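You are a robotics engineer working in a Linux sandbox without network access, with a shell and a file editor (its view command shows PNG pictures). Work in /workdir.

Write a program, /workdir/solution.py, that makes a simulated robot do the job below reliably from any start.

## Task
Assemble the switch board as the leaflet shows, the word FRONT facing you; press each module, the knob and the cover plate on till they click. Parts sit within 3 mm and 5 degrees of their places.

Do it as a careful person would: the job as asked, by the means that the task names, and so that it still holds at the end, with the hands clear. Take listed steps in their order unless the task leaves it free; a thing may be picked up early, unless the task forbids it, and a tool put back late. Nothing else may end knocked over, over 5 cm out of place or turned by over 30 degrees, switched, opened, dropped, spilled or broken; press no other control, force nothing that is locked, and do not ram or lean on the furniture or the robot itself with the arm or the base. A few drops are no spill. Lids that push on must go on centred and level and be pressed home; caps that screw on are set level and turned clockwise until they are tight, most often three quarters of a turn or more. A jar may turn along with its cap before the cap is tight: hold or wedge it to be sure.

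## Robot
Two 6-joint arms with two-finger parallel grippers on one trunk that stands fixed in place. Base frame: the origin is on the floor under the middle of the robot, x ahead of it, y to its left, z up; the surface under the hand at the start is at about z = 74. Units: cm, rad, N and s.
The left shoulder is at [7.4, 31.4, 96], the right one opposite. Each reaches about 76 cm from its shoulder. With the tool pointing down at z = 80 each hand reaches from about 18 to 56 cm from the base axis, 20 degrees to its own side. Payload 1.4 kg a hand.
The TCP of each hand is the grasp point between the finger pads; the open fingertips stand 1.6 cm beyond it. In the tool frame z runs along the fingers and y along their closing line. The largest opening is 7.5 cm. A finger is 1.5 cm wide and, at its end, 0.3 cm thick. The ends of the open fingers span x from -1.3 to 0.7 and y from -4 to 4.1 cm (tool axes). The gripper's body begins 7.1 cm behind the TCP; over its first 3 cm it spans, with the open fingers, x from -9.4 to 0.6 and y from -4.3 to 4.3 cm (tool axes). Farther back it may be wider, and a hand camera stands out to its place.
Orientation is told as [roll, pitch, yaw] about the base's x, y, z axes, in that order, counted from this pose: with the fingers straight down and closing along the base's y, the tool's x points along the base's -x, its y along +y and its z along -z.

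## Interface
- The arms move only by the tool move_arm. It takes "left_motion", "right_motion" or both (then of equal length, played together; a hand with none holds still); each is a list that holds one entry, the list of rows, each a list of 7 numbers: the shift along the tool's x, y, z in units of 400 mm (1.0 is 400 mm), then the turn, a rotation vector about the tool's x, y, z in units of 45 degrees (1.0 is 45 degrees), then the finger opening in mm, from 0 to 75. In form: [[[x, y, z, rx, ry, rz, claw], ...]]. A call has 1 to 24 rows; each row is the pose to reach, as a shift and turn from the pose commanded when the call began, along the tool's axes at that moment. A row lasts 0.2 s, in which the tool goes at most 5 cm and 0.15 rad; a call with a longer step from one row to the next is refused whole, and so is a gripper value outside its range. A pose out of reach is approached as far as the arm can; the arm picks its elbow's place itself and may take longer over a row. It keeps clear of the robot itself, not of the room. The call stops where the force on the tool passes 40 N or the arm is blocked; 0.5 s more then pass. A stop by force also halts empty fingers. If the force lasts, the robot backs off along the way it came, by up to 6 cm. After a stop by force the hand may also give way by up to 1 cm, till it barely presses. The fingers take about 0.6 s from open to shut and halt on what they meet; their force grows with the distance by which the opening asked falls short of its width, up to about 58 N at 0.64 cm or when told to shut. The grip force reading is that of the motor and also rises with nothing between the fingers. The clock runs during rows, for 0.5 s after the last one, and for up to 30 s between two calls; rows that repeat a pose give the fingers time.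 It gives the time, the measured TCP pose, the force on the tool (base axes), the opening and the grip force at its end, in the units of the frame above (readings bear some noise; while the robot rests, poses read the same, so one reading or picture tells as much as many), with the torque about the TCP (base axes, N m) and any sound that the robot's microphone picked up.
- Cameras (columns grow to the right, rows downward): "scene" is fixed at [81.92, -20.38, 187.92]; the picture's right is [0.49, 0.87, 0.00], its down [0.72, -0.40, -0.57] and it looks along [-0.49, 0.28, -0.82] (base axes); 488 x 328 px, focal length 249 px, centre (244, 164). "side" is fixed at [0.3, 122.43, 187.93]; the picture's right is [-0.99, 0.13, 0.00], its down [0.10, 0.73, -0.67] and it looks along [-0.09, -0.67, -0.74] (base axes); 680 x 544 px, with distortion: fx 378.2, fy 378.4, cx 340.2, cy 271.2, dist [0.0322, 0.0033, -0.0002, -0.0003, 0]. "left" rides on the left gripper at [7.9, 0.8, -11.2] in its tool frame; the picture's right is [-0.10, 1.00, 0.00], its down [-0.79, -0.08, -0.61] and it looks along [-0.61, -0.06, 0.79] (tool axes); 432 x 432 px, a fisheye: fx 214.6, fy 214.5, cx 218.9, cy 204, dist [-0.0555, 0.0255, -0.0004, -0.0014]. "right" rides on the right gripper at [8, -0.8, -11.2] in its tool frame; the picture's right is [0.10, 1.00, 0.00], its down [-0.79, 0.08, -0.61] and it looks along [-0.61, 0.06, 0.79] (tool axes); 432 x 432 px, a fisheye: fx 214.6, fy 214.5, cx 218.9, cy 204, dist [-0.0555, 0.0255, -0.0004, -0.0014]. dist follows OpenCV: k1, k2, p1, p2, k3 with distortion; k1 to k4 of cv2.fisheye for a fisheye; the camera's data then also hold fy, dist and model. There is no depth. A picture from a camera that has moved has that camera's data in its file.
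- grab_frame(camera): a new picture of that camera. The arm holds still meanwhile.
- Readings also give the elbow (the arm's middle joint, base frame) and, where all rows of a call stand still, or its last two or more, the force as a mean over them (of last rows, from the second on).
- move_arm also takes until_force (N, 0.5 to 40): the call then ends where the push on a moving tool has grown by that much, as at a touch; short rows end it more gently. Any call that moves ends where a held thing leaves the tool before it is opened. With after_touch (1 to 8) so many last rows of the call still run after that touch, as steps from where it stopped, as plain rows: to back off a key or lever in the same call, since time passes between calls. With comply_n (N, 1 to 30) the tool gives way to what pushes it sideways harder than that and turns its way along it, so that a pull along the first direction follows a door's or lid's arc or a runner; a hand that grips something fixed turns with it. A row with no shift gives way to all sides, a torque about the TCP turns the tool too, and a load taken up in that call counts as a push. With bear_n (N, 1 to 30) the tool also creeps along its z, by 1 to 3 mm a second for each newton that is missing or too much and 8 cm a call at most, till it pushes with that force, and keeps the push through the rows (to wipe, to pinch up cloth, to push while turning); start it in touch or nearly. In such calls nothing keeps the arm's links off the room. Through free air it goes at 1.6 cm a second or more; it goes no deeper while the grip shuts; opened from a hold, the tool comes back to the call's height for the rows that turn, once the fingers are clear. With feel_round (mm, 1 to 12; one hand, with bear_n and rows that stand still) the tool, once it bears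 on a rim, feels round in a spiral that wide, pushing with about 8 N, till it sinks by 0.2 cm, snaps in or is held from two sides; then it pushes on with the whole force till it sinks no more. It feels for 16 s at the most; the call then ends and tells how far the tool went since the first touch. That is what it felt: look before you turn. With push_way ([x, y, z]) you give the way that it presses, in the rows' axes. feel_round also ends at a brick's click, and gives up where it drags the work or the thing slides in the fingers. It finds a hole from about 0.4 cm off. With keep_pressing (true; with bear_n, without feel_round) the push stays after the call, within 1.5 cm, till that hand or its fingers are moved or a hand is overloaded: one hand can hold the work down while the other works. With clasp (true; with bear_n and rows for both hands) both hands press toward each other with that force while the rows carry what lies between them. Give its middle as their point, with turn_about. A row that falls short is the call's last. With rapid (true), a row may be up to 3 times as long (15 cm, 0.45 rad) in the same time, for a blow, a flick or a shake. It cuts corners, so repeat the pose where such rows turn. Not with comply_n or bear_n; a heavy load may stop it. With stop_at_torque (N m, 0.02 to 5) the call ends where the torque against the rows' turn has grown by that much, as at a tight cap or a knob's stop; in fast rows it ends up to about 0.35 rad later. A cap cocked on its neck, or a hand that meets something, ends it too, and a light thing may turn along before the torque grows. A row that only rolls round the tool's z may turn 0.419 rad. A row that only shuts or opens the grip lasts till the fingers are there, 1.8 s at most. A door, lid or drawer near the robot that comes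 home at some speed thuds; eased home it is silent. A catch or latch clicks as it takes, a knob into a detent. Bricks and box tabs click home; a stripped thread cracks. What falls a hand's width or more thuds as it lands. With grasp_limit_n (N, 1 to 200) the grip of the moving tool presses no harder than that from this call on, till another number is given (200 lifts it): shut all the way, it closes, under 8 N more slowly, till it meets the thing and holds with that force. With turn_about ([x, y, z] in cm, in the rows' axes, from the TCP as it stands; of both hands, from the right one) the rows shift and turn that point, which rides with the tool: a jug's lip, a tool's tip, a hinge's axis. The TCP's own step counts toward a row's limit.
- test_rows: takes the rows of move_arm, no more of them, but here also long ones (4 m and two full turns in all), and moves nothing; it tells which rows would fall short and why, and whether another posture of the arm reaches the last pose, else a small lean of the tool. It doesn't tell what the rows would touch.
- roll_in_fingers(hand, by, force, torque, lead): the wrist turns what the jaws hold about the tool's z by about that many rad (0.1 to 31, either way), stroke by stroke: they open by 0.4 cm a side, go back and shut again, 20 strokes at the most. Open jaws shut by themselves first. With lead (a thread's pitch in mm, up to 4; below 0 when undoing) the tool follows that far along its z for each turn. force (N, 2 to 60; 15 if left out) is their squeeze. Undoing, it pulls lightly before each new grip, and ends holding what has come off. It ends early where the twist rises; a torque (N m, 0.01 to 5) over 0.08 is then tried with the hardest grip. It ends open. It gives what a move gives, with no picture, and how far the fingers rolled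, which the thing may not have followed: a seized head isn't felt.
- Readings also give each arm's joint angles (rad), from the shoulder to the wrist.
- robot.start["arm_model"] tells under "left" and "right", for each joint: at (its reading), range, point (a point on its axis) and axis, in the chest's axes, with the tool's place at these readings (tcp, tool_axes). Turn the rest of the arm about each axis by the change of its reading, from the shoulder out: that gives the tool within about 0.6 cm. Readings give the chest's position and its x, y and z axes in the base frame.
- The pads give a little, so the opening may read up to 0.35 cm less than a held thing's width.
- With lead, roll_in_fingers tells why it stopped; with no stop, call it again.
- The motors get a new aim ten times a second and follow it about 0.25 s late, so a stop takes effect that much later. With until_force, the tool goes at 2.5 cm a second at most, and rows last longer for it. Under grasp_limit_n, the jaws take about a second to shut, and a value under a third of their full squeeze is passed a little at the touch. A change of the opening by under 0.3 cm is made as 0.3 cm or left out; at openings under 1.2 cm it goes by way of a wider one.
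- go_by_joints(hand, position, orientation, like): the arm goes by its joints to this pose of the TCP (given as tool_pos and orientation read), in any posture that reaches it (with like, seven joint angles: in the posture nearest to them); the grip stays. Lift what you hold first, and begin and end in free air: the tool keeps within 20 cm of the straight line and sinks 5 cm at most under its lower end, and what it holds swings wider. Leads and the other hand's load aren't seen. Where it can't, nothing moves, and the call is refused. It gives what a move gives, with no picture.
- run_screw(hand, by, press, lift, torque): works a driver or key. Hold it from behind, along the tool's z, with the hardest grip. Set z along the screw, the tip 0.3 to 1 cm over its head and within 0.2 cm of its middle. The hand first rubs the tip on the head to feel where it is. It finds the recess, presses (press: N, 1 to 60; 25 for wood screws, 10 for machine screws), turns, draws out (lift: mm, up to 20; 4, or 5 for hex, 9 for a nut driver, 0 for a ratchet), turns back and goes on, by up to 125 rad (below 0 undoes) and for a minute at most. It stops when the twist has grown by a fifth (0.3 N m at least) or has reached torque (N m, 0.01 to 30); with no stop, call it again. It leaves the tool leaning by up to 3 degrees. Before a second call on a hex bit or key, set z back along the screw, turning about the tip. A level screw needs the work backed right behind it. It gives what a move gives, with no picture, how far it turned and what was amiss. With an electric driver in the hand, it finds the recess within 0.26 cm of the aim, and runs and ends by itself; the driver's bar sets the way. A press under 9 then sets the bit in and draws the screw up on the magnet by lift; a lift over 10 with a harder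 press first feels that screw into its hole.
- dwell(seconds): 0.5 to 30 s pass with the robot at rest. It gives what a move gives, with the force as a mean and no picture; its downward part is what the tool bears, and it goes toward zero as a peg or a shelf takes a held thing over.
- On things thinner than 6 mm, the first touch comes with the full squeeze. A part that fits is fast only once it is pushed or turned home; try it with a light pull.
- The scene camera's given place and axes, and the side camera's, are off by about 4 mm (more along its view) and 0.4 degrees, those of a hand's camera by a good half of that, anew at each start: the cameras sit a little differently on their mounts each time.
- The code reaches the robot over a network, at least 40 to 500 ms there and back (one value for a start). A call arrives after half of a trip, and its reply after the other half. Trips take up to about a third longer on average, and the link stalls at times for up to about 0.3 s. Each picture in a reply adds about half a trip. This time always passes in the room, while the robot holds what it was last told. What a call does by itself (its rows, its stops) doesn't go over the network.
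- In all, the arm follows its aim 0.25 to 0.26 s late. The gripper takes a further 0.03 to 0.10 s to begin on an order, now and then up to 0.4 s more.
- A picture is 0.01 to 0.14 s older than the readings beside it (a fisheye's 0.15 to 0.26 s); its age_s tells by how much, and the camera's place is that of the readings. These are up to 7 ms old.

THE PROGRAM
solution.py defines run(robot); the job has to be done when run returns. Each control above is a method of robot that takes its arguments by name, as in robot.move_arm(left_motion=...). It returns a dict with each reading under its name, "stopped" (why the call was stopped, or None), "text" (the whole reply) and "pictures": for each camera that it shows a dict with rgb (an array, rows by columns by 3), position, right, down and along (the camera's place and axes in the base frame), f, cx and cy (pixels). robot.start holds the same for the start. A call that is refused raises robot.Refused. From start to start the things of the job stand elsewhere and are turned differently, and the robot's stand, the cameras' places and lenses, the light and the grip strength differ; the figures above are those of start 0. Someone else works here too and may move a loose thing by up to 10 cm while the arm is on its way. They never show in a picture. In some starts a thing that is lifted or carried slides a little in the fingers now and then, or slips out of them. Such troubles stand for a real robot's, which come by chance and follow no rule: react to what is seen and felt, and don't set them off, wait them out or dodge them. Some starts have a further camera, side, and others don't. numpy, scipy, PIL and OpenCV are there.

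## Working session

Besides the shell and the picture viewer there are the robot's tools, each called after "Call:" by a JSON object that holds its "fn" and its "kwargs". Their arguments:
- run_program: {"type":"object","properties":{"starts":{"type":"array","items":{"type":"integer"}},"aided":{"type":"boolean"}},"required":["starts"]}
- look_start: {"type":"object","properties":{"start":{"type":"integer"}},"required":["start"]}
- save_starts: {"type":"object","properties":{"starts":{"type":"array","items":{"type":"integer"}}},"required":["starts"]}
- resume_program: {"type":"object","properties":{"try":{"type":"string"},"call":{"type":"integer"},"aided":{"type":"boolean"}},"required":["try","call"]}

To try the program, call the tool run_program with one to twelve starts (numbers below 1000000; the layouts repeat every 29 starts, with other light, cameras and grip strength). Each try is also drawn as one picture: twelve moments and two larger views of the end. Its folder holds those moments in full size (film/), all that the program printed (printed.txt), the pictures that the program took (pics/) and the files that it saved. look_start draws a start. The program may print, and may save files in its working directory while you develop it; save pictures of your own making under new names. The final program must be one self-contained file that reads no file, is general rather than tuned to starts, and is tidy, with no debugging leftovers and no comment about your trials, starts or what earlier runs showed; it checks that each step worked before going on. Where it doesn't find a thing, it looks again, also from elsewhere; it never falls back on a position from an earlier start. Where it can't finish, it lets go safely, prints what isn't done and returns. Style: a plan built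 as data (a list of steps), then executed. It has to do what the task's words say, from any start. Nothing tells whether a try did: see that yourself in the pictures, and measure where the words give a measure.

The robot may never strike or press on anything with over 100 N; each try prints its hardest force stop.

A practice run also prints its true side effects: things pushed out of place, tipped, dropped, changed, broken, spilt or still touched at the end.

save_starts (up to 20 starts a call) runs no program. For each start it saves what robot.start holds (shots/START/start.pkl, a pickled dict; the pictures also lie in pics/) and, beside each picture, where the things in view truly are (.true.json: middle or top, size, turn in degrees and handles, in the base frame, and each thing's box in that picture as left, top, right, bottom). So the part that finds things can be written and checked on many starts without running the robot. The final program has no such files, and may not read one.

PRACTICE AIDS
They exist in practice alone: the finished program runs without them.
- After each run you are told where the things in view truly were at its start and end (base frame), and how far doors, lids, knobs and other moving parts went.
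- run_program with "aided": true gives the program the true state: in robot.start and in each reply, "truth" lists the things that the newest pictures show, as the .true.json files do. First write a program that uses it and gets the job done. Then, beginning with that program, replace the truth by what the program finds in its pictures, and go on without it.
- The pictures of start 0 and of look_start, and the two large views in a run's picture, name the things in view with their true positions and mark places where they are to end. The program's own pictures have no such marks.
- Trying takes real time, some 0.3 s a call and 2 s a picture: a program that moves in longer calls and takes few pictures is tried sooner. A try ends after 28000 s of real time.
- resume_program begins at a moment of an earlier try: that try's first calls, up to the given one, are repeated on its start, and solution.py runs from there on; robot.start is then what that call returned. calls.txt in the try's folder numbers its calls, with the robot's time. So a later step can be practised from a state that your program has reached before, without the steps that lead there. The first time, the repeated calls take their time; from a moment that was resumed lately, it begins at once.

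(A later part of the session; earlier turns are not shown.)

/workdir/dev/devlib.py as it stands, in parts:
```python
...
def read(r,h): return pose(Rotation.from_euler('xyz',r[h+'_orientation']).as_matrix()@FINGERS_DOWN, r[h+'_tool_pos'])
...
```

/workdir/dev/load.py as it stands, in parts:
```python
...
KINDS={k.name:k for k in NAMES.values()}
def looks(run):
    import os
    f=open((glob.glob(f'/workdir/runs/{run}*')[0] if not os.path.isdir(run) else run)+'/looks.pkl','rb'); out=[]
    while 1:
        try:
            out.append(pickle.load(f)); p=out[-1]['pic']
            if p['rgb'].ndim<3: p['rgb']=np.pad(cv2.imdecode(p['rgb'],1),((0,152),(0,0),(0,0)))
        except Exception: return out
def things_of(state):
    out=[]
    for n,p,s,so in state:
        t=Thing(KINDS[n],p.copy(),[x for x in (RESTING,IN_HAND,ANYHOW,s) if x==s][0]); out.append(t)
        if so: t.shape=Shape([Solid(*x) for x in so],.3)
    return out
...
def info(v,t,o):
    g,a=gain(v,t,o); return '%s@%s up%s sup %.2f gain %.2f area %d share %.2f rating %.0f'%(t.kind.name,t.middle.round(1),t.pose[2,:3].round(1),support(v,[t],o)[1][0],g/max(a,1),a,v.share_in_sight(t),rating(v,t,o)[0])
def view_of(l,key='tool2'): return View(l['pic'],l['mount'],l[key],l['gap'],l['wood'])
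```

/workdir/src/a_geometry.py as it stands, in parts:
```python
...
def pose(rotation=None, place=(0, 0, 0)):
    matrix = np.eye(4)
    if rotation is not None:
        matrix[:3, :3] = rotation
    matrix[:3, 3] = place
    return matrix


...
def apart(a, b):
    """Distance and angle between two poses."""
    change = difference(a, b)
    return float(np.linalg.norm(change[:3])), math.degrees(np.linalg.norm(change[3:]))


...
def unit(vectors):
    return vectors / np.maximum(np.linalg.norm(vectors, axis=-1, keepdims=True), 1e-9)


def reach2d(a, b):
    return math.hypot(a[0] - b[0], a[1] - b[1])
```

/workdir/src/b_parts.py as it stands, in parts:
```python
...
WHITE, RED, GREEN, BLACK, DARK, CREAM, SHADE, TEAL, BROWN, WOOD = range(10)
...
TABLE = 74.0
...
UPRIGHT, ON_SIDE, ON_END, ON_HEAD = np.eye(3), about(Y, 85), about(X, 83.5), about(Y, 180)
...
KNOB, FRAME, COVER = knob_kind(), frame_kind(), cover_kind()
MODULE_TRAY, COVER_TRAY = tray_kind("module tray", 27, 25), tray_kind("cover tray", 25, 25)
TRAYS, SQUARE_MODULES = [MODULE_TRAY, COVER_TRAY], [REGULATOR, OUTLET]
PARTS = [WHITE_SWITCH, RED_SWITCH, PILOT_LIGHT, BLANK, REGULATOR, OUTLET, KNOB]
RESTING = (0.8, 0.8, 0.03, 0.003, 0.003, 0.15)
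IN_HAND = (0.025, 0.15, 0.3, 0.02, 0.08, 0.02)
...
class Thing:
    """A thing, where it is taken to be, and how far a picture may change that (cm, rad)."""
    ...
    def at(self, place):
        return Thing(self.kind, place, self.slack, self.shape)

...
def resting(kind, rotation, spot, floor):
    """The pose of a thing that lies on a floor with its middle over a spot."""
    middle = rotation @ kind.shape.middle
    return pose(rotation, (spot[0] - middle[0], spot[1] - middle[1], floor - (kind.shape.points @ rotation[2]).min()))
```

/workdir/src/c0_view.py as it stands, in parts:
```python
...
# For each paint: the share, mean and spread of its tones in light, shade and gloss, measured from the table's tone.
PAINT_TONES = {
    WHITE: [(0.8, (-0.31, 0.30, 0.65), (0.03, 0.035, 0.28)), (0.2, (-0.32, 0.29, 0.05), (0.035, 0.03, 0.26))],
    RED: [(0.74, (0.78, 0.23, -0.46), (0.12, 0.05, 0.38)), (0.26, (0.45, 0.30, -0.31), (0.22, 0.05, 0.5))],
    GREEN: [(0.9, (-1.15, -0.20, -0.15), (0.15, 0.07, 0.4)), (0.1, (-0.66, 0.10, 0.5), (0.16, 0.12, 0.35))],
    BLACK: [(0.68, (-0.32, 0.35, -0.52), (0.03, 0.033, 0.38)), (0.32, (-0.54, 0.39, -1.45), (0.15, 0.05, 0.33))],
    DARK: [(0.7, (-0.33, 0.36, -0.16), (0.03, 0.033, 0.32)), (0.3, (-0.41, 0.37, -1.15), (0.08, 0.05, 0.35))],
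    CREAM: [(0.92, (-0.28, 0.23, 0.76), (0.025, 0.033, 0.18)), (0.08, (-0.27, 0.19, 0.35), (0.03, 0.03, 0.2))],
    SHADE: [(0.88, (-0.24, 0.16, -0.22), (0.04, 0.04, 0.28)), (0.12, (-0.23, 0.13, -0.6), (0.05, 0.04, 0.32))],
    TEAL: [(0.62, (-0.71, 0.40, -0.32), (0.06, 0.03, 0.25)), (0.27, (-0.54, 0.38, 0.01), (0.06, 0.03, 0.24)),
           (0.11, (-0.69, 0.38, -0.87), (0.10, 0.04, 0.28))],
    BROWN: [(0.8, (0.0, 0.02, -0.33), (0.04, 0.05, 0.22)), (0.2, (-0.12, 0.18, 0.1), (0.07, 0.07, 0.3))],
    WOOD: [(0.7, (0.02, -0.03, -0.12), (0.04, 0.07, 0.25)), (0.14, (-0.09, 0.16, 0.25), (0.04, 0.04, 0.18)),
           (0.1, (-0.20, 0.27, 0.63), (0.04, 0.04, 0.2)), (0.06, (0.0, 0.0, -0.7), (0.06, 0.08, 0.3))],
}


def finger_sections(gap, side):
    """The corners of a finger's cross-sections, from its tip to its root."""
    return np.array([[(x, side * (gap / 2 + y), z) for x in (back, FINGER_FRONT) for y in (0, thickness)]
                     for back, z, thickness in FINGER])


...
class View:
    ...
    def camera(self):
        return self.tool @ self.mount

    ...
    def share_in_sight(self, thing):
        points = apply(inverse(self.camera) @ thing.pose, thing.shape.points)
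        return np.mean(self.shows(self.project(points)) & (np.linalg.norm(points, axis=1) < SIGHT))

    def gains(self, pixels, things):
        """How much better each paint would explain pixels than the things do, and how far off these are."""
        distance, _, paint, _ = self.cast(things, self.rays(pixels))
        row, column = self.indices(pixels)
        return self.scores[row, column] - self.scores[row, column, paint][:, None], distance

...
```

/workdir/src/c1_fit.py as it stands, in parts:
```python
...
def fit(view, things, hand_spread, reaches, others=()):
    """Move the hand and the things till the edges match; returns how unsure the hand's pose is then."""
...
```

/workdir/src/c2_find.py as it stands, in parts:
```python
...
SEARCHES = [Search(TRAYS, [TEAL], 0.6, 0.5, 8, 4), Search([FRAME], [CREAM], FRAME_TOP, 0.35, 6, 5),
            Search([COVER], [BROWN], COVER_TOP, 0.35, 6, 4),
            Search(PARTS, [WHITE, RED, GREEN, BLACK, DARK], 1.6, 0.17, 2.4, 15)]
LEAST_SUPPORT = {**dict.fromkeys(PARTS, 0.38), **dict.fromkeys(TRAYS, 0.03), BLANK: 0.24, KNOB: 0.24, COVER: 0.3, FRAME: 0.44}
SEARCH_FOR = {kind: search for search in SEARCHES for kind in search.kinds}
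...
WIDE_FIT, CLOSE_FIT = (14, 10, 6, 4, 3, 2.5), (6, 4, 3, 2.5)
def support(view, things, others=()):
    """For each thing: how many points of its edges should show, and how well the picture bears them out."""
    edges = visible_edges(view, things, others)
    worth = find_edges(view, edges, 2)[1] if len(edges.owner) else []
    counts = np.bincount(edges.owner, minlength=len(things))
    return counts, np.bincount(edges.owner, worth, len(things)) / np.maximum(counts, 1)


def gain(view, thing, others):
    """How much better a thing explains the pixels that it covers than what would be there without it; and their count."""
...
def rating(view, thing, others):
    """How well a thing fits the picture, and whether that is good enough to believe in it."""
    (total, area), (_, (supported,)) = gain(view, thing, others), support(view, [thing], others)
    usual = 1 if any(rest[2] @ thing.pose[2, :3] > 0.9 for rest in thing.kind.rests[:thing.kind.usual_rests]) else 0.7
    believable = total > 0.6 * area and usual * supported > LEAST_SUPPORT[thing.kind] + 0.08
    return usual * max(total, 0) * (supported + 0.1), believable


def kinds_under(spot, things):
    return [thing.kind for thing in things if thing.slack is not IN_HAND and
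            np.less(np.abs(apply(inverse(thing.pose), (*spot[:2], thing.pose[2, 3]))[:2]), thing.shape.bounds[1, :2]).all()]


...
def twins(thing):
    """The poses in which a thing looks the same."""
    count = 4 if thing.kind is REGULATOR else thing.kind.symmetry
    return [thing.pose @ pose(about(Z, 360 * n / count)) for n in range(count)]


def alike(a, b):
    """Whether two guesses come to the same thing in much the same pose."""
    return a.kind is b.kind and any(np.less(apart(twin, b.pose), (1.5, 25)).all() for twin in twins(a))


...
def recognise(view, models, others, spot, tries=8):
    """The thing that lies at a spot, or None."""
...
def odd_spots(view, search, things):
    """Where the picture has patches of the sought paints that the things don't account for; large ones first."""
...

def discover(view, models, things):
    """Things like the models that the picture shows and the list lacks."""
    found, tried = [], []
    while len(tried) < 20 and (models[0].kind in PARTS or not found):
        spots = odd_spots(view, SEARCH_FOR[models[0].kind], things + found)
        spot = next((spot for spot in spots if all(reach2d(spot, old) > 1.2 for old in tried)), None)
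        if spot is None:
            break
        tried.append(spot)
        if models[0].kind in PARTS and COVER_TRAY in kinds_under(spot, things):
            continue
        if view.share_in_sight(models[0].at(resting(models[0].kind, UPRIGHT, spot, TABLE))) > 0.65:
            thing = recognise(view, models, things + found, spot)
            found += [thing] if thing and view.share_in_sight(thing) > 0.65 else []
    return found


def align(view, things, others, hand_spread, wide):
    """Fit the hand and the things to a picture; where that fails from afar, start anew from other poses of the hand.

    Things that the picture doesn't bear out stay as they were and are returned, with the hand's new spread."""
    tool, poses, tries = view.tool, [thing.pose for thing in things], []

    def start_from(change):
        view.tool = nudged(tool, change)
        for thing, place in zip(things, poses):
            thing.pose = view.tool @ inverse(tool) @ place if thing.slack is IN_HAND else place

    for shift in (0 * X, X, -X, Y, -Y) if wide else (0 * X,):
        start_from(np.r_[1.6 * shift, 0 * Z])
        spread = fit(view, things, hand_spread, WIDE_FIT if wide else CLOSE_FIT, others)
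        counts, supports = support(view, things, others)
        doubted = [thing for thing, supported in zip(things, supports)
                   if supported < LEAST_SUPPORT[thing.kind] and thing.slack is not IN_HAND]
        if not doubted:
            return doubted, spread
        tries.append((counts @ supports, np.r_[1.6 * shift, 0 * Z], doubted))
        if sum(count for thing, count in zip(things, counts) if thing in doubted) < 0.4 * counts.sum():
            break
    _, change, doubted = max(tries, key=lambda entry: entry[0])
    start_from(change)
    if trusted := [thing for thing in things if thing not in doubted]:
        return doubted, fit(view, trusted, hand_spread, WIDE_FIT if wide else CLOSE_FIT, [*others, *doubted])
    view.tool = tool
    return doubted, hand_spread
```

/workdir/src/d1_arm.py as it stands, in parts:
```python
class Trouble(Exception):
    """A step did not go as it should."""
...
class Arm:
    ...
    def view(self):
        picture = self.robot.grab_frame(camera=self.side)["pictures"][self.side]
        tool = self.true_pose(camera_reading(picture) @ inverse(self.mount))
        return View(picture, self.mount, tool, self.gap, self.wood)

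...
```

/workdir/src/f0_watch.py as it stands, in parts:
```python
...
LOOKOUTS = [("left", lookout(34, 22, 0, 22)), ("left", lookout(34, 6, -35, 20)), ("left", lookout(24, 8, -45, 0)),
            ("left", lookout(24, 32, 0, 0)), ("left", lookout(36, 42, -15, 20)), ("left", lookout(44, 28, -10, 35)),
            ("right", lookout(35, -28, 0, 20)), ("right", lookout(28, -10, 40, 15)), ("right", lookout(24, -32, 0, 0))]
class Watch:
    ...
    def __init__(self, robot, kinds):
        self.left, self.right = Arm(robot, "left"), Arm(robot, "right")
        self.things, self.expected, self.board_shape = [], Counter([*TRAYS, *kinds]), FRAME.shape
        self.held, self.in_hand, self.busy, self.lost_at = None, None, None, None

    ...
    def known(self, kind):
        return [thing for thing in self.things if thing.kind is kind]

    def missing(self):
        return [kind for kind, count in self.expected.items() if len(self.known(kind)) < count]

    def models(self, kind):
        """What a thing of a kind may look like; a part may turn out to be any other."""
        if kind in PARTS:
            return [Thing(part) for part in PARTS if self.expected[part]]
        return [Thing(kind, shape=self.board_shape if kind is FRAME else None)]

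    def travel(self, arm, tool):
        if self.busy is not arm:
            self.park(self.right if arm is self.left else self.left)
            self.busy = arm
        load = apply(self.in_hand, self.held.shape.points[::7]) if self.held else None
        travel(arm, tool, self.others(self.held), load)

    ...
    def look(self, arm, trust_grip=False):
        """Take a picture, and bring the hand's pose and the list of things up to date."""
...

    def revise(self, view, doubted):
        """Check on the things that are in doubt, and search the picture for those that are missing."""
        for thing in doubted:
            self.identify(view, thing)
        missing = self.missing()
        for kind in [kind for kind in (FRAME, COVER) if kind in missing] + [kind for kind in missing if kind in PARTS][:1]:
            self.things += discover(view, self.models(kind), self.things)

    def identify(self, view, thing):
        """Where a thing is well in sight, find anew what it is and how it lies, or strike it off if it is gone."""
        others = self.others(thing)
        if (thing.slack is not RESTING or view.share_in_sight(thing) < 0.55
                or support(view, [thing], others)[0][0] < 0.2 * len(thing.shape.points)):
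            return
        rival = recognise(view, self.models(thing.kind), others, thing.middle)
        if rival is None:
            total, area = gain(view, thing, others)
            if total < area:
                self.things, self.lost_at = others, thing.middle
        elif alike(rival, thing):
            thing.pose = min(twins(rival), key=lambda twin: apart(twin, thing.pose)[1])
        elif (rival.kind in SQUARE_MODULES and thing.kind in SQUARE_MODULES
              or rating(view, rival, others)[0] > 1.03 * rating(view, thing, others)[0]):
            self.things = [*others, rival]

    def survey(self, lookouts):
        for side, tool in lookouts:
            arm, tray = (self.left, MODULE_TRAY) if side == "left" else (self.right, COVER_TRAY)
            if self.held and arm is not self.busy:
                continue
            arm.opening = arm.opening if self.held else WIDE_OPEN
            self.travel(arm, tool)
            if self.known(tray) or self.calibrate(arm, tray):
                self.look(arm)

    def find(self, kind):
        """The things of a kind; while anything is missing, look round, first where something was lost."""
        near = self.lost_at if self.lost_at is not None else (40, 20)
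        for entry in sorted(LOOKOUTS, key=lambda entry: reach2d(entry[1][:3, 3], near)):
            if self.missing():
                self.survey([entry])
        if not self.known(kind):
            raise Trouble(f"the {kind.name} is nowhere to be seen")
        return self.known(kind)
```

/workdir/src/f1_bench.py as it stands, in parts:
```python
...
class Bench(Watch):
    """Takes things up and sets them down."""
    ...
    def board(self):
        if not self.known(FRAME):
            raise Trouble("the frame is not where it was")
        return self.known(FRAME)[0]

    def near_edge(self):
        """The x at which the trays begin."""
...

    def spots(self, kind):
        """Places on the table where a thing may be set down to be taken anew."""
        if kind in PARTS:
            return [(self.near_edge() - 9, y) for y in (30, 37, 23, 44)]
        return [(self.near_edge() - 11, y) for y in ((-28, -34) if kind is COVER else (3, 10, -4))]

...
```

```bash
cd /workdir && python3 - <<'EOF'
s=open('src/c0_view.py').read()
a=s.index('PAINT_TONES = {'); b=s.index('def finger_sections')
s=s[:a]+'''PAINT_TONES = {
    WHITE: [(0.76, (-0.31, 0.30, 0.65), (0.03, 0.035, 0.28)), (0.18, (-0.32, 0.29, 0.05), (0.035, 0.03, 0.26)),
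            (0.06, (-0.2, 0.19, -0.1), (0.07, 0.06, 0.4))],
    RED: [(0.74, (0.78, 0.23, -0.46), (0.12, 0.05, 0.38)), (0.26, (0.48, 0.30, -0.31), (0.18, 0.05, 0.5))],
    GREEN: [(0.9, (-1.15, -0.20, -0.15), (0.15, 0.07, 0.4)), (0.1, (-0.66, 0.10, 0.5), (0.16, 0.12, 0.35))],
    BLACK: [(0.5, (-0.32, 0.35, -0.52), (0.03, 0.033, 0.38)), (0.22, (-0.54, 0.39, -1.45), (0.15, 0.05, 0.33)),
            (0.2, (-0.13, 0.18, -1.2), (0.09, 0.07, 0.38)), (0.08, (-0.315, 0.335, 0.35), (0.02, 0.025, 0.35))],
    DARK: [(0.58, (-0.33, 0.36, -0.16), (0.03, 0.033, 0.32)), (0.24, (-0.41, 0.37, -1.15), (0.08, 0.05, 0.35)),
           (0.18, (-0.17, 0.23, -0.95), (0.07, 0.06, 0.3))],
    CREAM: [(0.92, (-0.28, 0.23, 0.76), (0.025, 0.033, 0.18)), (0.08, (-0.27, 0.19, 0.35), (0.03, 0.03, 0.2))],
    SHADE: [(0.75, (-0.24, 0.16, -0.22), (0.04, 0.04, 0.28)), (0.1, (-0.23, 0.13, -0.6), (0.05, 0.04, 0.32)),
            (0.15, (-0.11, 0.07, -0.22), (0.03, 0.03, 0.25))],
    TEAL: [(0.62, (-0.71, 0.40, -0.32), (0.06, 0.03, 0.25)), (0.26, (-0.54, 0.38, 0.01), (0.06, 0.03, 0.24)),
           (0.12, (-0.65, 0.37, -0.9), (0.12, 0.05, 0.28))],
    BROWN: [(0.8, (0.0, 0.01, -0.33), (0.04, 0.055, 0.22)), (0.2, (-0.12, 0.18, 0.1), (0.07, 0.07, 0.3))],
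    WOOD: [(0.7, (0.02, -0.03, -0.12), (0.04, 0.07, 0.25)), (0.14, (-0.09, 0.16, 0.25), (0.04, 0.04, 0.18)),
           (0.1, (-0.20, 0.27, 0.63), (0.04, 0.04, 0.2)), (0.06, (0.03, -0.03, -0.7), (0.045, 0.06, 0.28))],
}


'''+s[b:]
s=s.replace('''    def gains(self''','''    def overlooks(self, thing):
        """Whether the picture shows a thing well enough, and enough from above, to tell what it is."""
        return self.share_in_sight(thing) > 0.6 and unit(self.camera[:3, 3] - thing.middle)[2] > 0.5

    def gains(self''')
open('src/c0_view.py','w').write(s)

s=open('src/c2_find.py').read()
a=s.index("def discover"); b=s.index("def align")
s=s[:a]+s[b:]
s=s.replace('''    usual = 1 if any(rest[2] @ thing.pose[2, :3] > 0.9 for rest in thing.kind.rests[:thing.kind.usual_rests]) else 0.7
    believable = total > 0.6 * area and usual * supported > LEAST_SUPPORT[thing.kind] + 0.08
    return usual * max(total, 0) * (supported + 0.1), believable
''','''    usual = any(rest[2] @ thing.pose[2, :3] > 0.9 for rest in thing.kind.rests[:thing.kind.usual_rests])
    believable = total > 0.6 * area and supported > LEAST_SUPPORT[thing.kind] + (0.07 if usual else 0.12)
    return max(total, 0) * (supported + 0.1) * (1 if usual else 0.75), believable
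''')
a=s.index("    for shift in (0 * X"); 
s=s[:a]+'''    for shift in (0 * X, X, -X, Y, -Y) if wide else (0 * X,):
        change = np.r_[1.6 * shift, 0 * Z]
        start_from(change)
        spread = fit(view, things, hand_spread, reaches, others)
        counts, supports = support(view, things, others)
        weak = np.array([supported < LEAST_SUPPORT[thing.kind] and thing.slack is not IN_HAND
                         for thing, supported in zip(things, supports)])
        if not weak.any() and not tries:
            return [], spread
        tries.append((counts @ supports * (0.7 if tries else 1), change, weak))
        if counts @ weak < 0.4 * counts.sum():
            break
    _, change, weak = max(tries, key=lambda entry: entry[0])
    doubted, trusted = ([thing for thing, bad in zip(things, weak) if bad == which] for which in (True, False))
    start_from(change)
    return doubted, fit(view, trusted, hand_spread, reaches, [*others, *doubted]) if trusted else hand_spread
'''
s=s.replace("    tool, poses, tries = view.tool, [thing.pose for thing in things], []\n","    tool, poses, tries = view.tool, [thing.pose for thing in things], []\n    reaches = WIDE_FIT if wide else CLOSE_FIT\n")
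open('src/c2_find.py','w').write(s)

s=open('src/f0_watch.py').read()
a=s.index("    def models"); b=s.index("    def travel")
s=s[:a]+'''    def models(self, search, own=None):
        """The looks of the missing things that a search is for, and of one more kind."""
        return [Thing(kind, shape=self.board_shape if kind is FRAME else None)
                for kind in search.kinds if kind is own or kind in self.missing()]

'''+s[b:]
a=s.index("    def revise"); b=s.index("    def survey")
s=s[:a]+'''    def revise(self, view, doubted):
        """Check on the things that are in doubt, and search the picture for those that are missing."""
        if any(kind in SQUARE_MODULES for kind in self.missing()):
            doubted += [thing for thing in self.things if thing.kind in SQUARE_MODULES and thing not in doubted]
        for thing in doubted:
            self.identify(view, thing)
        for search in SEARCHES[1:]:
            self.discover(view, search)

    def discover(self, view, search):
        tried = []
        while len(tried) < 20 and (models := self.models(search)):
            spots = [spot for spot in odd_spots(view, search, self.things) if all(reach2d(spot, old) > 1.2 for old in tried)]
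            if not spots:
                return
            tried.append(spots[0])
            if models[0].kind in PARTS and COVER_TRAY in kinds_under(spots[0], self.things):
                continue
            if view.overlooks(models[0].at(resting(models[0].kind, UPRIGHT, spots[0], TABLE))):
                thing = recognise(view, models, self.things, spots[0])
                self.things += [thing] if thing and view.overlooks(thing) else []

    def identify(self, view, thing):
        """Where a thing is well in sight, find anew what it is and how it lies, or strike it off if it is gone."""
        others = self.others(thing)
        if (thing.slack is not RESTING or not view.overlooks(thing)
                or support(view, [thing], others)[0][0] < 0.2 * len(thing.shape.points)):
            return
        rival = recognise(view, self.models(SEARCH_FOR[thing.kind], thing.kind), others, thing.middle)
        if rival is None:
            total, area = gain(view, thing, others)
            if total < 0.6 * area:
                self.things, self.lost_at = others, thing.middle
        elif alike(rival, thing):
            thing.pose = min(twins(rival), key=lambda twin: apart(twin, thing.pose)[1])
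        elif (rival.kind in SQUARE_MODULES and thing.kind in SQUARE_MODULES and rival.pose[2, 2] > 0.9
              or rating(view, rival, others)[0] > 1.05 * rating(view, thing, others)[0]):
            self.things = [*others, rival]

'''+s[b:]
a=s.index("    def find")
s=s[:a]+'''    def find(self, kind):
        """The things of a kind; if anything has gone missing, look round, first where it was lost."""
        near = (40, 20) if self.lost_at is None else self.lost_at
        if not self.known(kind) or not self.held and self.missing() != self.given_up:
            for entry in sorted(LOOKOUTS, key=lambda entry: reach2d(entry[1][:3, 3], near)):
                if not self.known(kind) or not self.held and self.missing():
                    self.survey([entry])
            self.given_up = self.missing()
        if not self.known(kind):
            raise Trouble(f"the {kind.name} is nowhere to be seen")
        return self.known(kind)
'''
s=s.replace("self.held, self.in_hand, self.busy, self.lost_at = None, None, None, None","self.held, self.in_hand, self.busy, self.lost_at, self.given_up = None, None, None, None, []")
open('src/f0_watch.py','w').write(s)
s=open('src/f1_bench.py').read()
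s=s.replace('''            return [(self.near_edge() - 9, y) for y in (30, 37, 23, 44)]
''','''            spots = [(self.near_edge() - 9, y) for y in (30, 37, 23, 44)]
            return [spot for spot in spots if not self.missing() or self.lost_at is None or reach2d(spot, self.lost_at) > 6]
''')
open('src/f1_bench.py','w').write(s)
EOF
cat > dev/replay.py <<'EOF'
# re-run the look-keeping on recorded pictures, from the recorded state before each look
exec(open('dev/load.py').read())
class R: pass
def watch_at(run,l):
    r=R(); st=int(glob.glob(f'runs/{run}*')[0].split('start')[1]); r.start=pickle.load(open(f'shots/{st%29}/start.pkl','rb'))
    W=Bench(r,[KINDS[k] for k,n in l['expected'].items() for _ in range(n) if KINDS[k] not in TRAYS]); W.things=things_of(l['before']); a=getattr(W,l['side'])
    a.mount,a.wood,a.errors,a.errors_spread=l['mount'],l['wood'],l['errors'],l['spread']; a.local_error=None if l['first'] else np.eye(4)
    a.view=lambda:view_of(l,'tool'); W.in_hand=l['in_hand']; W.held=None if l['held'] is None else W.things[l['held']]
    if W.known(FRAME): W.board_shape=W.board.shape
    return W,a
if __name__=='__main__':
    Ls=looks(sys.argv[1])
    for i in map(int,sys.argv[2].split(',')):
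        l=Ls[i]; W,a=watch_at(sys.argv[1],l); was=list(W.things); v=W.look(a,l['trust'])
        print(i,'hand %.1f %.1f'%apart(l['tool'],v.tool),['-'+t.kind.name for t in was if t not in W.things],['+'+info(v,t,W.others(t)) for t in W.things if t not in was])
EOF
python3 dev/replay.py 016 37,51,52,95,106,113,117,119,143,148,157,158,159,160,161,162; python3 dev/surv.py 33,36,37,38,41,43,51,57 | grep -v cal | cut -c1-90
```

```text
37 hand 0.4 1.1 [] []
51 hand 0.2 1.0 [] []
52 hand 0.2 0.4 [] []
95 hand 0.1 0.8 [] []
106 hand 0.1 0.3 ['-white switch'] ['+blank@[30.6 30.4 75.6] up[0. 0. 1.] sup 0.73 gain 3.26 area 1699 share 1.00 rating 4628']
113 hand 0.3 1.0 [] []
117 hand 0.2 0.7 [] []
119 hand 0.2 0.1 [] ['+frame@[29.7  2.5 76. ] up[-0. -0.  1.] sup 0.80 gain 2.82 area 6612 share 0.86 rating 16848', '+blank@[30.8 30.3 75.6] up[0. 0. 1.] sup 0.55 gain 2.38 area 819 share 1.00 rating 1275']
143 hand 0.0 0.5 [] ['+blank@[30.7 30.4 75.6] up[ 0. -0.  1.] sup 0.56 gain 2.51 area 838 share 1.00 rating 1400']
148 hand 0.2 0.4 [] []
157 hand 0.1 0.3 ['-fan regulator'] ['+fan regulator@[34.1 26.2 76.2] up[-0.  -1.   0.1] sup 0.65 gain 3.24 area 2663 share 1.00 rating 4882']
158 hand 0.0 0.6 [] ['+fan regulator@[34.  26.5 76.2] up[-1.   0.   0.1] sup 0.60 gain 2.99 area 1297 share 1.00 rating 2049']
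159 hand 0.2 0.6 [] []
160 hand 0.3 0.2 ['-white switch'] ['+fan regulator@[34.1 26.5 76.2] up[ 0.  -1.   0.1] sup 0.59 gain 3.04 area 1157 share 0.89 rating 1827']
161 hand 0.1 0.4 [] []
162 hand 0.2 0.5 ['-white switch'] []
33 [] ['drop frame'] map 0.51 1.15 pred [0.  0.8 0.2 0.4 0.4 0.  0.7 0.5 0.3 0.2 0.2 0.2 0
36 [] [] map 0.39 1.00 pred [0.  0.3 0.1 0.3 0.3 0.1 0.5 0.4 0.2 0.4 0.1 0.4 0.2 0.2] [-3.
37 [] [] map 0.62 0.85 pred [0.  1.  0.3 0.4 0.6 0.1 0.3 0.4 0.3 0.2 0.2 0.2 0.2 0.1] [ 0.
38 [] ['drop knob'] map 0.46 0.79 pred [0.  0.8 0.3 0.2 0.6 0.  0.3 0.3 0.2 0.3 0.2 0.3 0.
41 [] ['drop blank'] map 0.20 0.58 pred [0.  0.4 0.3 0.2 0.4 0.2 0.3 0.3 0.2 0.3 0.1 0.2 0
43 [] [] map 0.43 0.63 pred [0.  0.6 0.4 0.5 0.5 0.2 0.5 0.1 0.3 0.2 0.2 0.3 0.2 0.2 0.2] 
51 [] [] map 0.62 1.01 pred [0.  0.2 0.4 0.5 0.4 0.2 0.4 0.2 0.3 0.3 0.1 0.3 0.1] [ 1.25 -
57 [] ['drop knob'] map 0.51 1.21 pred [0.  0.7 0.2 0.2 0.4 0.2 1.1 1.3 0.5 0.3 0.  0.2 0.
```

```bash
cd /workdir && ls && wc -l src/*.py && cat mk.sh && cat src/g_job.py
```

```text
dev
mk.sh
pics
runs
shots
solution.py
src
start0
tools.py
v
   98 src/a_geometry.py
  171 src/b_parts.py
  153 src/c0_view.py
   89 src/c1_fit.py
  182 src/c2_find.py
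   62 src/d0_kinematics.py
  145 src/d1_arm.py
  149 src/e_grasp.py
  143 src/f0_watch.py
  128 src/f1_bench.py
  190 src/g_job.py
 1510 total
#!/bin/sh
cd /workdir; cat src/*.py > solution.py; for f in "$@"; do cat dev/$f.py >> solution.py; done

# ---------------------------------------------------------------- the job

Step = namedtuple("Step", "skill kind place")
PRESS_FORCES = (10, 17, 22, 26, 30, 33)
FRONT_FACING = -90
ATTEMPTS = 4


def on_frame(x, y, height):
    return pose(None, (x, y, FRAME_TOP + height))


def set_frame(bench, step):
    """Bring the frame within easy reach of both hands, the word FRONT toward the robot."""
    frame = bench.find(FRAME)[0]
    goals = [pose(about(Z, FRONT_FACING), (bench.near_edge() - 8.8, y, TABLE)) for y in (3, 0, 6, -3, 9)]
    goal = next((goal for goal in goals if keeps_clear(frame.at(goal), bench.others(frame))), goals[0])
    for _ in range(3):
        if np.less(apart(bench.find(FRAME)[0].pose, goal), (2.0, 3.0)).all():
            return
        bench.take(FRAME, [bench.left, bench.right], goal=goal)
    raise Trouble("the frame won't stay in its place")


def fetch(bench, kind, arms, depth):
    """Get a thing into the first arm's hand, held from straight above."""
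    holds = last_holds(kind, depth)
    bench.take(kind, arms, last_holds=holds)
    nearest = min(holds, key=lambda hold: apart(hold.tool, inverse(bench.in_hand))[1])
    bench.in_hand = bench.in_hand @ nearest.tool @ inverse(holds[0].tool)


def hover(bench, arm, place):
    """Carry the held thing to a pose over the board, and make sure that the board is still there."""
    for _ in range(3):
        planned = bench.find(FRAME)[0].pose
        bench.travel(arm, planned @ place @ inverse(bench.in_hand))
        view = bench.look(arm)
        if bench.known(FRAME) and support(view, [bench.board], bench.others(bench.board))[1][0] < 0.62:
            bench.identify(view, bench.board)
        if bench.known(FRAME) and np.less(apart(bench.board.pose, planned), (1.5, 6)).all():
            return
    raise Trouble("the frame keeps moving")


def seat_module(bench, step):
    """Set one corner of a module into its slot, lead it against the walls and stand it up."""
    arm, inward = bench.left, -np.sign(step.place[1, 3])
    corner = np.array(step.kind.shape.solids[0].high) * (1, inward, 0)

    def leaning(share, x, y, z):
        rotation = about(Y, (7 if step.kind in SQUARE_MODULES else 12) * share) @ about(X, -6 * inward * share)
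        return step.place @ pose(rotation, corner + (0.075 + x, inward * (0.06 + y), BODY + z) - rotation @ corner)

    def tool(*where):
        return bench.board.pose @ leaning(*where) @ inverse(bench.in_hand)

    fetch(bench, step.kind, [arm, bench.right], 0.8)
    hover(bench, arm, leaning(1, -0.2, -0.3, 2.2))
    for _ in range(3):
        arm.move(tool(1, -0.2, -0.3, 0.9))
        bench.look(arm, trust_grip=True)
        arm.go_on(tool(1, -0.2, -0.3, 0.25))
        bench.look(arm, trust_grip=True)
        arm.go_on(tool(1, -0.2, -0.3, -0.4), tool(1, 0.3, 0.3, -0.6), tool(0, 0.3, 0.3, -0.9), tool(0, -0.075, -0.06, -1.3),
                  pace=0.12)
        bench.look(arm, trust_grip=True)
        if off_place(bench, bench.held, step)[2] < BODY - 0.35:
            return let_go(bench, arm, 5.7)
        arm.rise(2.5)
        bench.look(arm)
    raise Trouble(f"the {step.kind.name} won't go into its slot")


def seat_knob(bench, step):
    """Lower the knob over the regulator's shaft with a slight shake."""
    arm = bench.left

    def tool(x, y, z):
        return bench.board.pose @ shifted(step.place, (x, y, SHAFT + z)) @ inverse(bench.in_hand)

    fetch(bench, KNOB, [arm, bench.right], 0.3)
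    hover(bench, arm, shifted(step.place, (SHAFT + 2) * Z))
    for x, y in ((0, 0), (0.2, 0), (-0.2, 0), (0, 0.2), (0, -0.2)):
        for _ in range(2):
            arm.move(tool(x, y, 0.4), shake=0.8)
            bench.look(arm, trust_grip=True)
        arm.move(tool(x, y, -0.8), pace=0.1, shake=0.6)
        bench.look(arm, trust_grip=True)
        if off_place(bench, bench.held, step)[2] < SHAFT - 0.3:
            return let_go(bench, arm, 4.2)
        arm.rise(1.5)
    raise Trouble("the knob won't go onto its shaft")


def seat_cover(bench, step):
    """Lower the cover till the modules stand in its windows, and let it slide down round them."""
    arm = bench.right

    def tool(z):
        return bench.board.pose @ shifted(step.place, z * Z) @ inverse(bench.in_hand)

    fetch(bench, COVER, [arm], 0.1)
    hover(bench, arm, shifted(step.place, 4.5 * Z))
    for _ in range(3):
        for height in (3.2, 1.8, 1.8):
            arm.move(tool(height), shake=0.8)
            bench.look(arm)
        arm.move(tool(0.3), pace=0.1, shake=0.6)
        bench.look(arm)
        off = off_place(bench, bench.held, step)
        if off[2] < 1.0 and np.abs(off[:2]).max() < 0.35:
            return let_go(bench, arm, 3.4)
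        arm.rise(2.5)
    raise Trouble("the cover won't go over the modules")


def off_place(bench, thing, step):
    """How far a thing is from its place on the board."""
    return (inverse(bench.board.pose @ step.place) @ thing.pose)[:3, 3]


def let_go(bench, arm, opening):
    bench.seated = bench.held
    bench.release(arm, opening)
    arm.rise(2.6)


def fit_on(bench, step):
    """Seat a thing on the board, unless it sits there already, and press it on till it clicks."""
    seat, arm, height, gap = {KNOB: (seat_knob, bench.left, KNOB_TOP, 1.0), COVER: (seat_cover, bench.right, COVER_TOP, 1.0)
                              }.get(step.kind, (seat_module, bench.left, HEAD_TOP, 1.6))
    if not bench.seated:
        seat(bench, step)
    thing = bench.seated
    arm.set_fingers(gap)
    top = bench.board.pose @ step.place @ pose(FINGERS_DOWN, (height + FINGERTIP) * Z)
    arm.move(shifted(top, (off_place(bench, thing, step)[2] + 0.5) * Z), shake=0.5)
    clicked = arm.press(top, PRESS_FORCES)
    arm.rise(4)
    if clicked:
        thing.pose = bench.board.pose @ step.place
    bench.look(arm)
    if not clicked:
        raise Trouble(f"the {step.kind.name} did not click")
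    bench.mount(thing, step.place)


def module(kind, slot):
    column, row, _ = SLOTS[slot]
    return Step(fit_on, kind, on_frame(column * PITCH, row, -BODY))


PLAN = [
    Step(set_frame, FRAME, None),
    module(WHITE_SWITCH, 0), module(WHITE_SWITCH, 1), module(BLANK, 2), module(WHITE_SWITCH, 3),
    module(REGULATOR, 4),
    module(PILOT_LIGHT, 5), module(RED_SWITCH, 6),
    module(OUTLET, 7),
    module(WHITE_SWITCH, 8), module(BLANK, 9),
    Step(fit_on, KNOB, on_frame(2 * PITCH, BACK_ROW, HEAD_TOP - BODY + 0.1)),
    Step(fit_on, COVER, on_frame(0, 0, 0) @ pose(about(Z, 180))),
]


def carry_out(bench, step):
    """Try a step a few times; returns what went wrong last, or None."""
    for _ in range(ATTEMPTS):
        try:
            return step.skill(bench, step)
        except Trouble as trouble:
            problem = trouble
        try:
            bench.recover()
        except Trouble as trouble:
            problem = trouble
    return problem


def run(robot):
    bench = Bench(robot, [step.kind for step in PLAN])
    bench.survey(LOOKOUTS[:4] + LOOKOUTS[6:8])
    for number, step in enumerate(PLAN):
        if problem := carry_out(bench, step):
            print(f"Stopped, as {problem}. Not done:", ", ".join(left.kind.name for left in PLAN[number:]))
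            break
    else:
        print("The switch board is assembled.")
    bench.park(bench.busy)
```

```bash
cd /workdir && cat src/f0_watch.py src/f1_bench.py
```

```text
# ---------------------------------------------------------------- keeping track of the things

def lookout(x, y, yaw, tilt):
    """The pose of the tool that has its camera high over a point."""
    rotation = about(Z, yaw) @ about(Y, -tilt) @ FINGERS_DOWN
    return pose(rotation, (x, y, 101) - rotation @ (7.9, 0, -11.2))


LOOKOUTS = [("left", lookout(34, 22, 0, 22)), ("left", lookout(34, 6, -35, 20)), ("left", lookout(24, 8, -45, 0)),
            ("left", lookout(24, 32, 0, 0)), ("left", lookout(36, 42, -15, 20)), ("left", lookout(44, 28, -10, 35)),
            ("right", lookout(35, -28, 0, 20)), ("right", lookout(28, -10, 40, 15)), ("right", lookout(24, -32, 0, 0))]


class Watch:
    """The two arms, and what their cameras have shown of the things on the table."""

    def __init__(self, robot, kinds):
        self.left, self.right = Arm(robot, "left"), Arm(robot, "right")
        self.things, self.expected, self.board_shape = [], Counter([*TRAYS, *kinds]), FRAME.shape
        self.held, self.in_hand, self.busy, self.lost_at, self.given_up = None, None, None, None, []

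    def others(self, thing):
        return [other for other in self.things if other is not thing]

    def known(self, kind):
        return [thing for thing in self.things if thing.kind is kind]

    def missing(self):
        return [kind for kind, count in self.expected.items() if len(self.known(kind)) < count]

    def models(self, search, own=None):
        """The looks of the missing things that a search is for, and of one more kind."""
        return [Thing(kind, shape=self.board_shape if kind is FRAME else None)
                for kind in search.kinds if kind is own or kind in self.missing()]

    def travel(self, arm, tool):
        if self.busy is not arm:
            self.park(self.right if arm is self.left else self.left)
            self.busy = arm
        load = apply(self.in_hand, self.held.shape.points[::7]) if self.held else None
        travel(arm, tool, self.others(self.held), load)

    def park(self, arm):
        side = 1 if arm is self.left else -1
        travel(arm, pose(about(Z, 20 * side) @ FINGERS_DOWN, (28, 44 * side, 96)), self.things)

    def calibrate(self, arm, tray):
        """Learn how a hand truly leans from the outline of a tray below it."""
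        view, search, tries = arm.view(), SEARCH_FOR[tray], []
        expected, spread = view.tool, arm.doubt(view.tool)[0]
        for pitch in (0, -0.07, 0.07):
            view.tool = start = nudged(expected, spread[4] / spread[4, 4] * pitch)
            for spot in odd_spots(view, search, [])[:2]:
                view.tool = start
                guess = guesses(view, search, [Thing(tray, slack=ANYWHERE)], [], spot)[0]
                after = fit(view, [guess], spread, (18, *WIDE_FIT))
                tries.append((*rating(view, guess, []), guess, view.tool, after))
        _, believable, guess, found, after = max(tries, key=lambda entry: entry[0], default=[None] * 5)
        if believable:
            arm.learn(expected, found, after)
            self.things.append(Thing(tray, guess.pose))
        return believable

    def look(self, arm, trust_grip=False):
        """Take a picture, and bring the hand's pose and the list of things up to date."""
        view = arm.view()
        if self.held:
            self.held.pose = view.tool @ self.in_hand
        shown = [thing for thing in self.things
                 if view.share_in_sight(thing) > 0.2 and not (trust_grip and thing is self.held)]
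        expected, doubted = view.tool, []
        if shown:
            hidden = [thing for thing in self.things if thing not in shown]
            doubted, spread = align(view, shown, hidden, arm.doubt(expected)[0], arm.local_error is None)
            arm.learn(expected, view.tool, spread)
        if self.held in shown:
            self.in_hand = inverse(view.tool) @ self.held.pose
        elif self.held:
            self.held.pose = view.tool @ self.in_hand
        self.revise(view, doubted)
        return view

    def revise(self, view, doubted):
        """Check on the things that are in doubt, and search the picture for those that are missing."""
        if any(kind in SQUARE_MODULES for kind in self.missing()):
            doubted += [thing for thing in self.things if thing.kind in SQUARE_MODULES and thing not in doubted]
        for thing in doubted:
            self.identify(view, thing)
        for search in SEARCHES[1:]:
            self.discover(view, search)

    def discover(self, view, search):
        tried = []
        while len(tried) < 20 and (models := self.models(search)):
            spots = [spot for spot in odd_spots(view, search, self.things) if all(reach2d(spot, old) > 1.2 for old in tried)]
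            if not spots:
                return
            tried.append(spots[0])
            if models[0].kind in PARTS and COVER_TRAY in kinds_under(spots[0], self.things):
                continue
            if view.overlooks(models[0].at(resting(models[0].kind, UPRIGHT, spots[0], TABLE))):
                thing = recognise(view, models, self.things, spots[0])
                self.things += [thing] if thing and view.overlooks(thing) else []

    def identify(self, view, thing):
        """Where a thing is well in sight, find anew what it is and how it lies, or strike it off if it is gone."""
        others = self.others(thing)
        if (thing.slack is not RESTING or not view.overlooks(thing)
                or support(view, [thing], others)[0][0] < 0.2 * len(thing.shape.points)):
            return
        rival = recognise(view, self.models(SEARCH_FOR[thing.kind], thing.kind), others, thing.middle)
        if rival is None:
            total, area = gain(view, thing, others)
            if total < 0.6 * area:
                self.things, self.lost_at = others, thing.middle
        elif alike(rival, thing):
            thing.pose = min(twins(rival), key=lambda twin: apart(twin, thing.pose)[1])
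        elif (rival.kind in SQUARE_MODULES and thing.kind in SQUARE_MODULES and rival.pose[2, 2] > 0.9
              or rating(view, rival, others)[0] > 1.05 * rating(view, thing, others)[0]):
            self.things = [*others, rival]

    def survey(self, lookouts):
        for side, tool in lookouts:
            arm, tray = (self.left, MODULE_TRAY) if side == "left" else (self.right, COVER_TRAY)
            if self.held and arm is not self.busy:
                continue
            arm.opening = arm.opening if self.held else WIDE_OPEN
            self.travel(arm, tool)
            if self.known(tray) or self.calibrate(arm, tray):
                self.look(arm)

    def find(self, kind):
        """The things of a kind; if anything has gone missing, look round, first where it was lost."""
        near = (40, 20) if self.lost_at is None else self.lost_at
        if not self.known(kind) or not self.held and self.missing() != self.given_up:
            for entry in sorted(LOOKOUTS, key=lambda entry: reach2d(entry[1][:3, 3], near)):
                if not self.known(kind) or not self.held and self.missing():
                    self.survey([entry])
            self.given_up = self.missing()
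        if not self.known(kind):
            raise Trouble(f"the {kind.name} is nowhere to be seen")
        return self.known(kind)

# ---------------------------------------------------------------- handling things

def last_holds(kind, depth):
    """The holds from straight above in which a thing can be fitted."""
    hold = hold_of(kind.grips[0], 1, 0, depth)
    return [hold._replace(tool=pose(about(Z, 360 * n / kind.symmetry)) @ hold.tool) for n in range(kind.symmetry)]


class Bench(Watch):
    """Takes things up and sets them down."""

    def __init__(self, robot, kinds):
        super().__init__(robot, kinds)
        self.way_back, self.seated = None, None

    @property
    def board(self):
        if not self.known(FRAME):
            raise Trouble("the frame is not where it was")
        return self.known(FRAME)[0]

    def near_edge(self):
        """The x at which the trays begin."""
        return min(apply(tray.pose, tray.shape.points)[:, 0].min() for tray in self.things if tray.kind in TRAYS)

    def spots(self, kind):
        """Places on the table where a thing may be set down to be taken anew."""
        if kind in PARTS:
            spots = [(self.near_edge() - 9, y) for y in (30, 37, 23, 44)]
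            return [spot for spot in spots if not self.missing() or self.lost_at is None or reach2d(spot, self.lost_at) > 6]
        return [(self.near_edge() - 11, y) for y in ((-28, -34) if kind is COVER else (3, 10, -4))]

    def plan(self, things, arms, **ending):
        """The thing that is easiest to take, and its first move."""
        for margins in MARGINS:
            routers = [(thing, Router(thing.kind, self.others(thing), arms, margins, **ending)) for thing in things]
            for spot in (None, *self.spots(things[0].kind)):
                moves = [(thing, router.first_move(thing.pose, spot)) for thing, router in routers]
                if any(move for _, move in moves):
                    return max((entry for entry in moves if entry[1]), key=lambda entry: entry[1].merit)
        raise Trouble(f"no way to take the {things[0].kind.name}")

    def take(self, kind, arms, **ending):
        """Move a thing on, grasp by grasp, till it rests at the goal or is held in one of the last holds."""
        for _ in range(8):
            thing, move = self.plan(self.find(kind), arms, **ending)
            if self.pick(thing, move):
                if move.target is None:
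                    return thing
                self.put(move.arm, move.target, move.opening)
                if move.target is ending.get("goal"):
                    return thing
        raise Trouble(f"could not get hold of the {kind.name}")

    def pick(self, thing, move):
        """Grasp a thing and lift it; tells whether that worked."""
        arm, planned, hold = move.arm, thing.pose, move.hold.tool

        def still_there():
            return thing in self.things and np.less(apart(thing.pose, planned), (1.2, 12)).all()

        arm.opening = move.opening
        self.travel(arm, shifted(planned @ hold, HOVER * Z))
        view = self.look(arm)
        if still_there():
            self.identify(view, thing)
        if not still_there():
            return False
        arm.move(shifted(thing.pose @ hold, 3.2 * Z))
        self.look(arm)
        if not still_there():
            arm.rise(HOVER)
            return False
        arm.go_on(thing.pose @ hold)
        self.look(arm)
        if apart(arm.tool, thing.pose @ hold)[0] > 0.25 and still_there():
            arm.move(thing.pose @ hold, shake=0.8)
            self.look(arm)
        askew = difference(inverse(thing.pose @ hold) @ arm.tool, np.eye(4))
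        arm.set_fingers(0)
        if abs(arm.gap + 0.08 - move.hold.width) > 0.25 or thing not in self.things:
            arm.set_fingers(move.opening)
            arm.rise(HOVER)
            self.look(arm)
            return False
        self.in_hand = inverse(hold @ nudged(np.eye(4), askew * (1, 0, 1, 0, 1, 0)))
        self.held, self.way_back, thing.slack = thing, (thing.pose, move.opening), IN_HAND
        arm.rise(HOVER)
        self.look(arm)
        return True

    def release(self, arm, opening):
        self.held.pose = arm.tool @ self.in_hand
        arm.ease_off()
        arm.set_fingers(opening)
        self.held.slack, self.held = ANYHOW, None

    def put(self, arm, place, opening):
        thing = self.held
        self.travel(arm, shifted(place, 3.5 * Z) @ inverse(self.in_hand))
        self.look(arm)
        arm.move(shifted(place, -0.35 * Z) @ inverse(self.in_hand), pace=0.3)
        self.release(arm, opening)
        thing.slack, thing.pose = RESTING, shifted(place, (thing.pose - place)[:3, 3] * (1, 1, 0))
        arm.rise(HOVER)
        self.look(arm)

    def mount(self, thing, place):
        """From now on a thing is a part of the board, at a place in the board's frame."""
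        board, offset = self.board, place[:3, 3]
        solids = [solid for solid in board.shape.solids
                  if not (solid.paint == SHADE and np.all((offset > solid.low)[:2] & (offset < solid.high)[:2]))]
        solids += [solid._replace(low=offset + solid.low, high=offset + solid.high)
                   for solid in thing.shape.solids if offset[2] + solid.high[2] > FRAME_TOP + 0.1]
        board.shape = self.board_shape = Shape(solids, 0.35)
        self.things, self.seated = self.others(thing), None
        self.expected[thing.kind] -= 1

    def recover(self):
        """After trouble: get the hand clear, and put back what it still holds."""
        arm = self.busy
        if self.held and arm.gap < 0.8:
            self.things, self.lost_at, self.held = self.others(self.held), arm.tool[:3, 3], None
        if arm:
            arm.rise(HOVER)
        if self.held:
            self.put(arm, *self.way_back)
```

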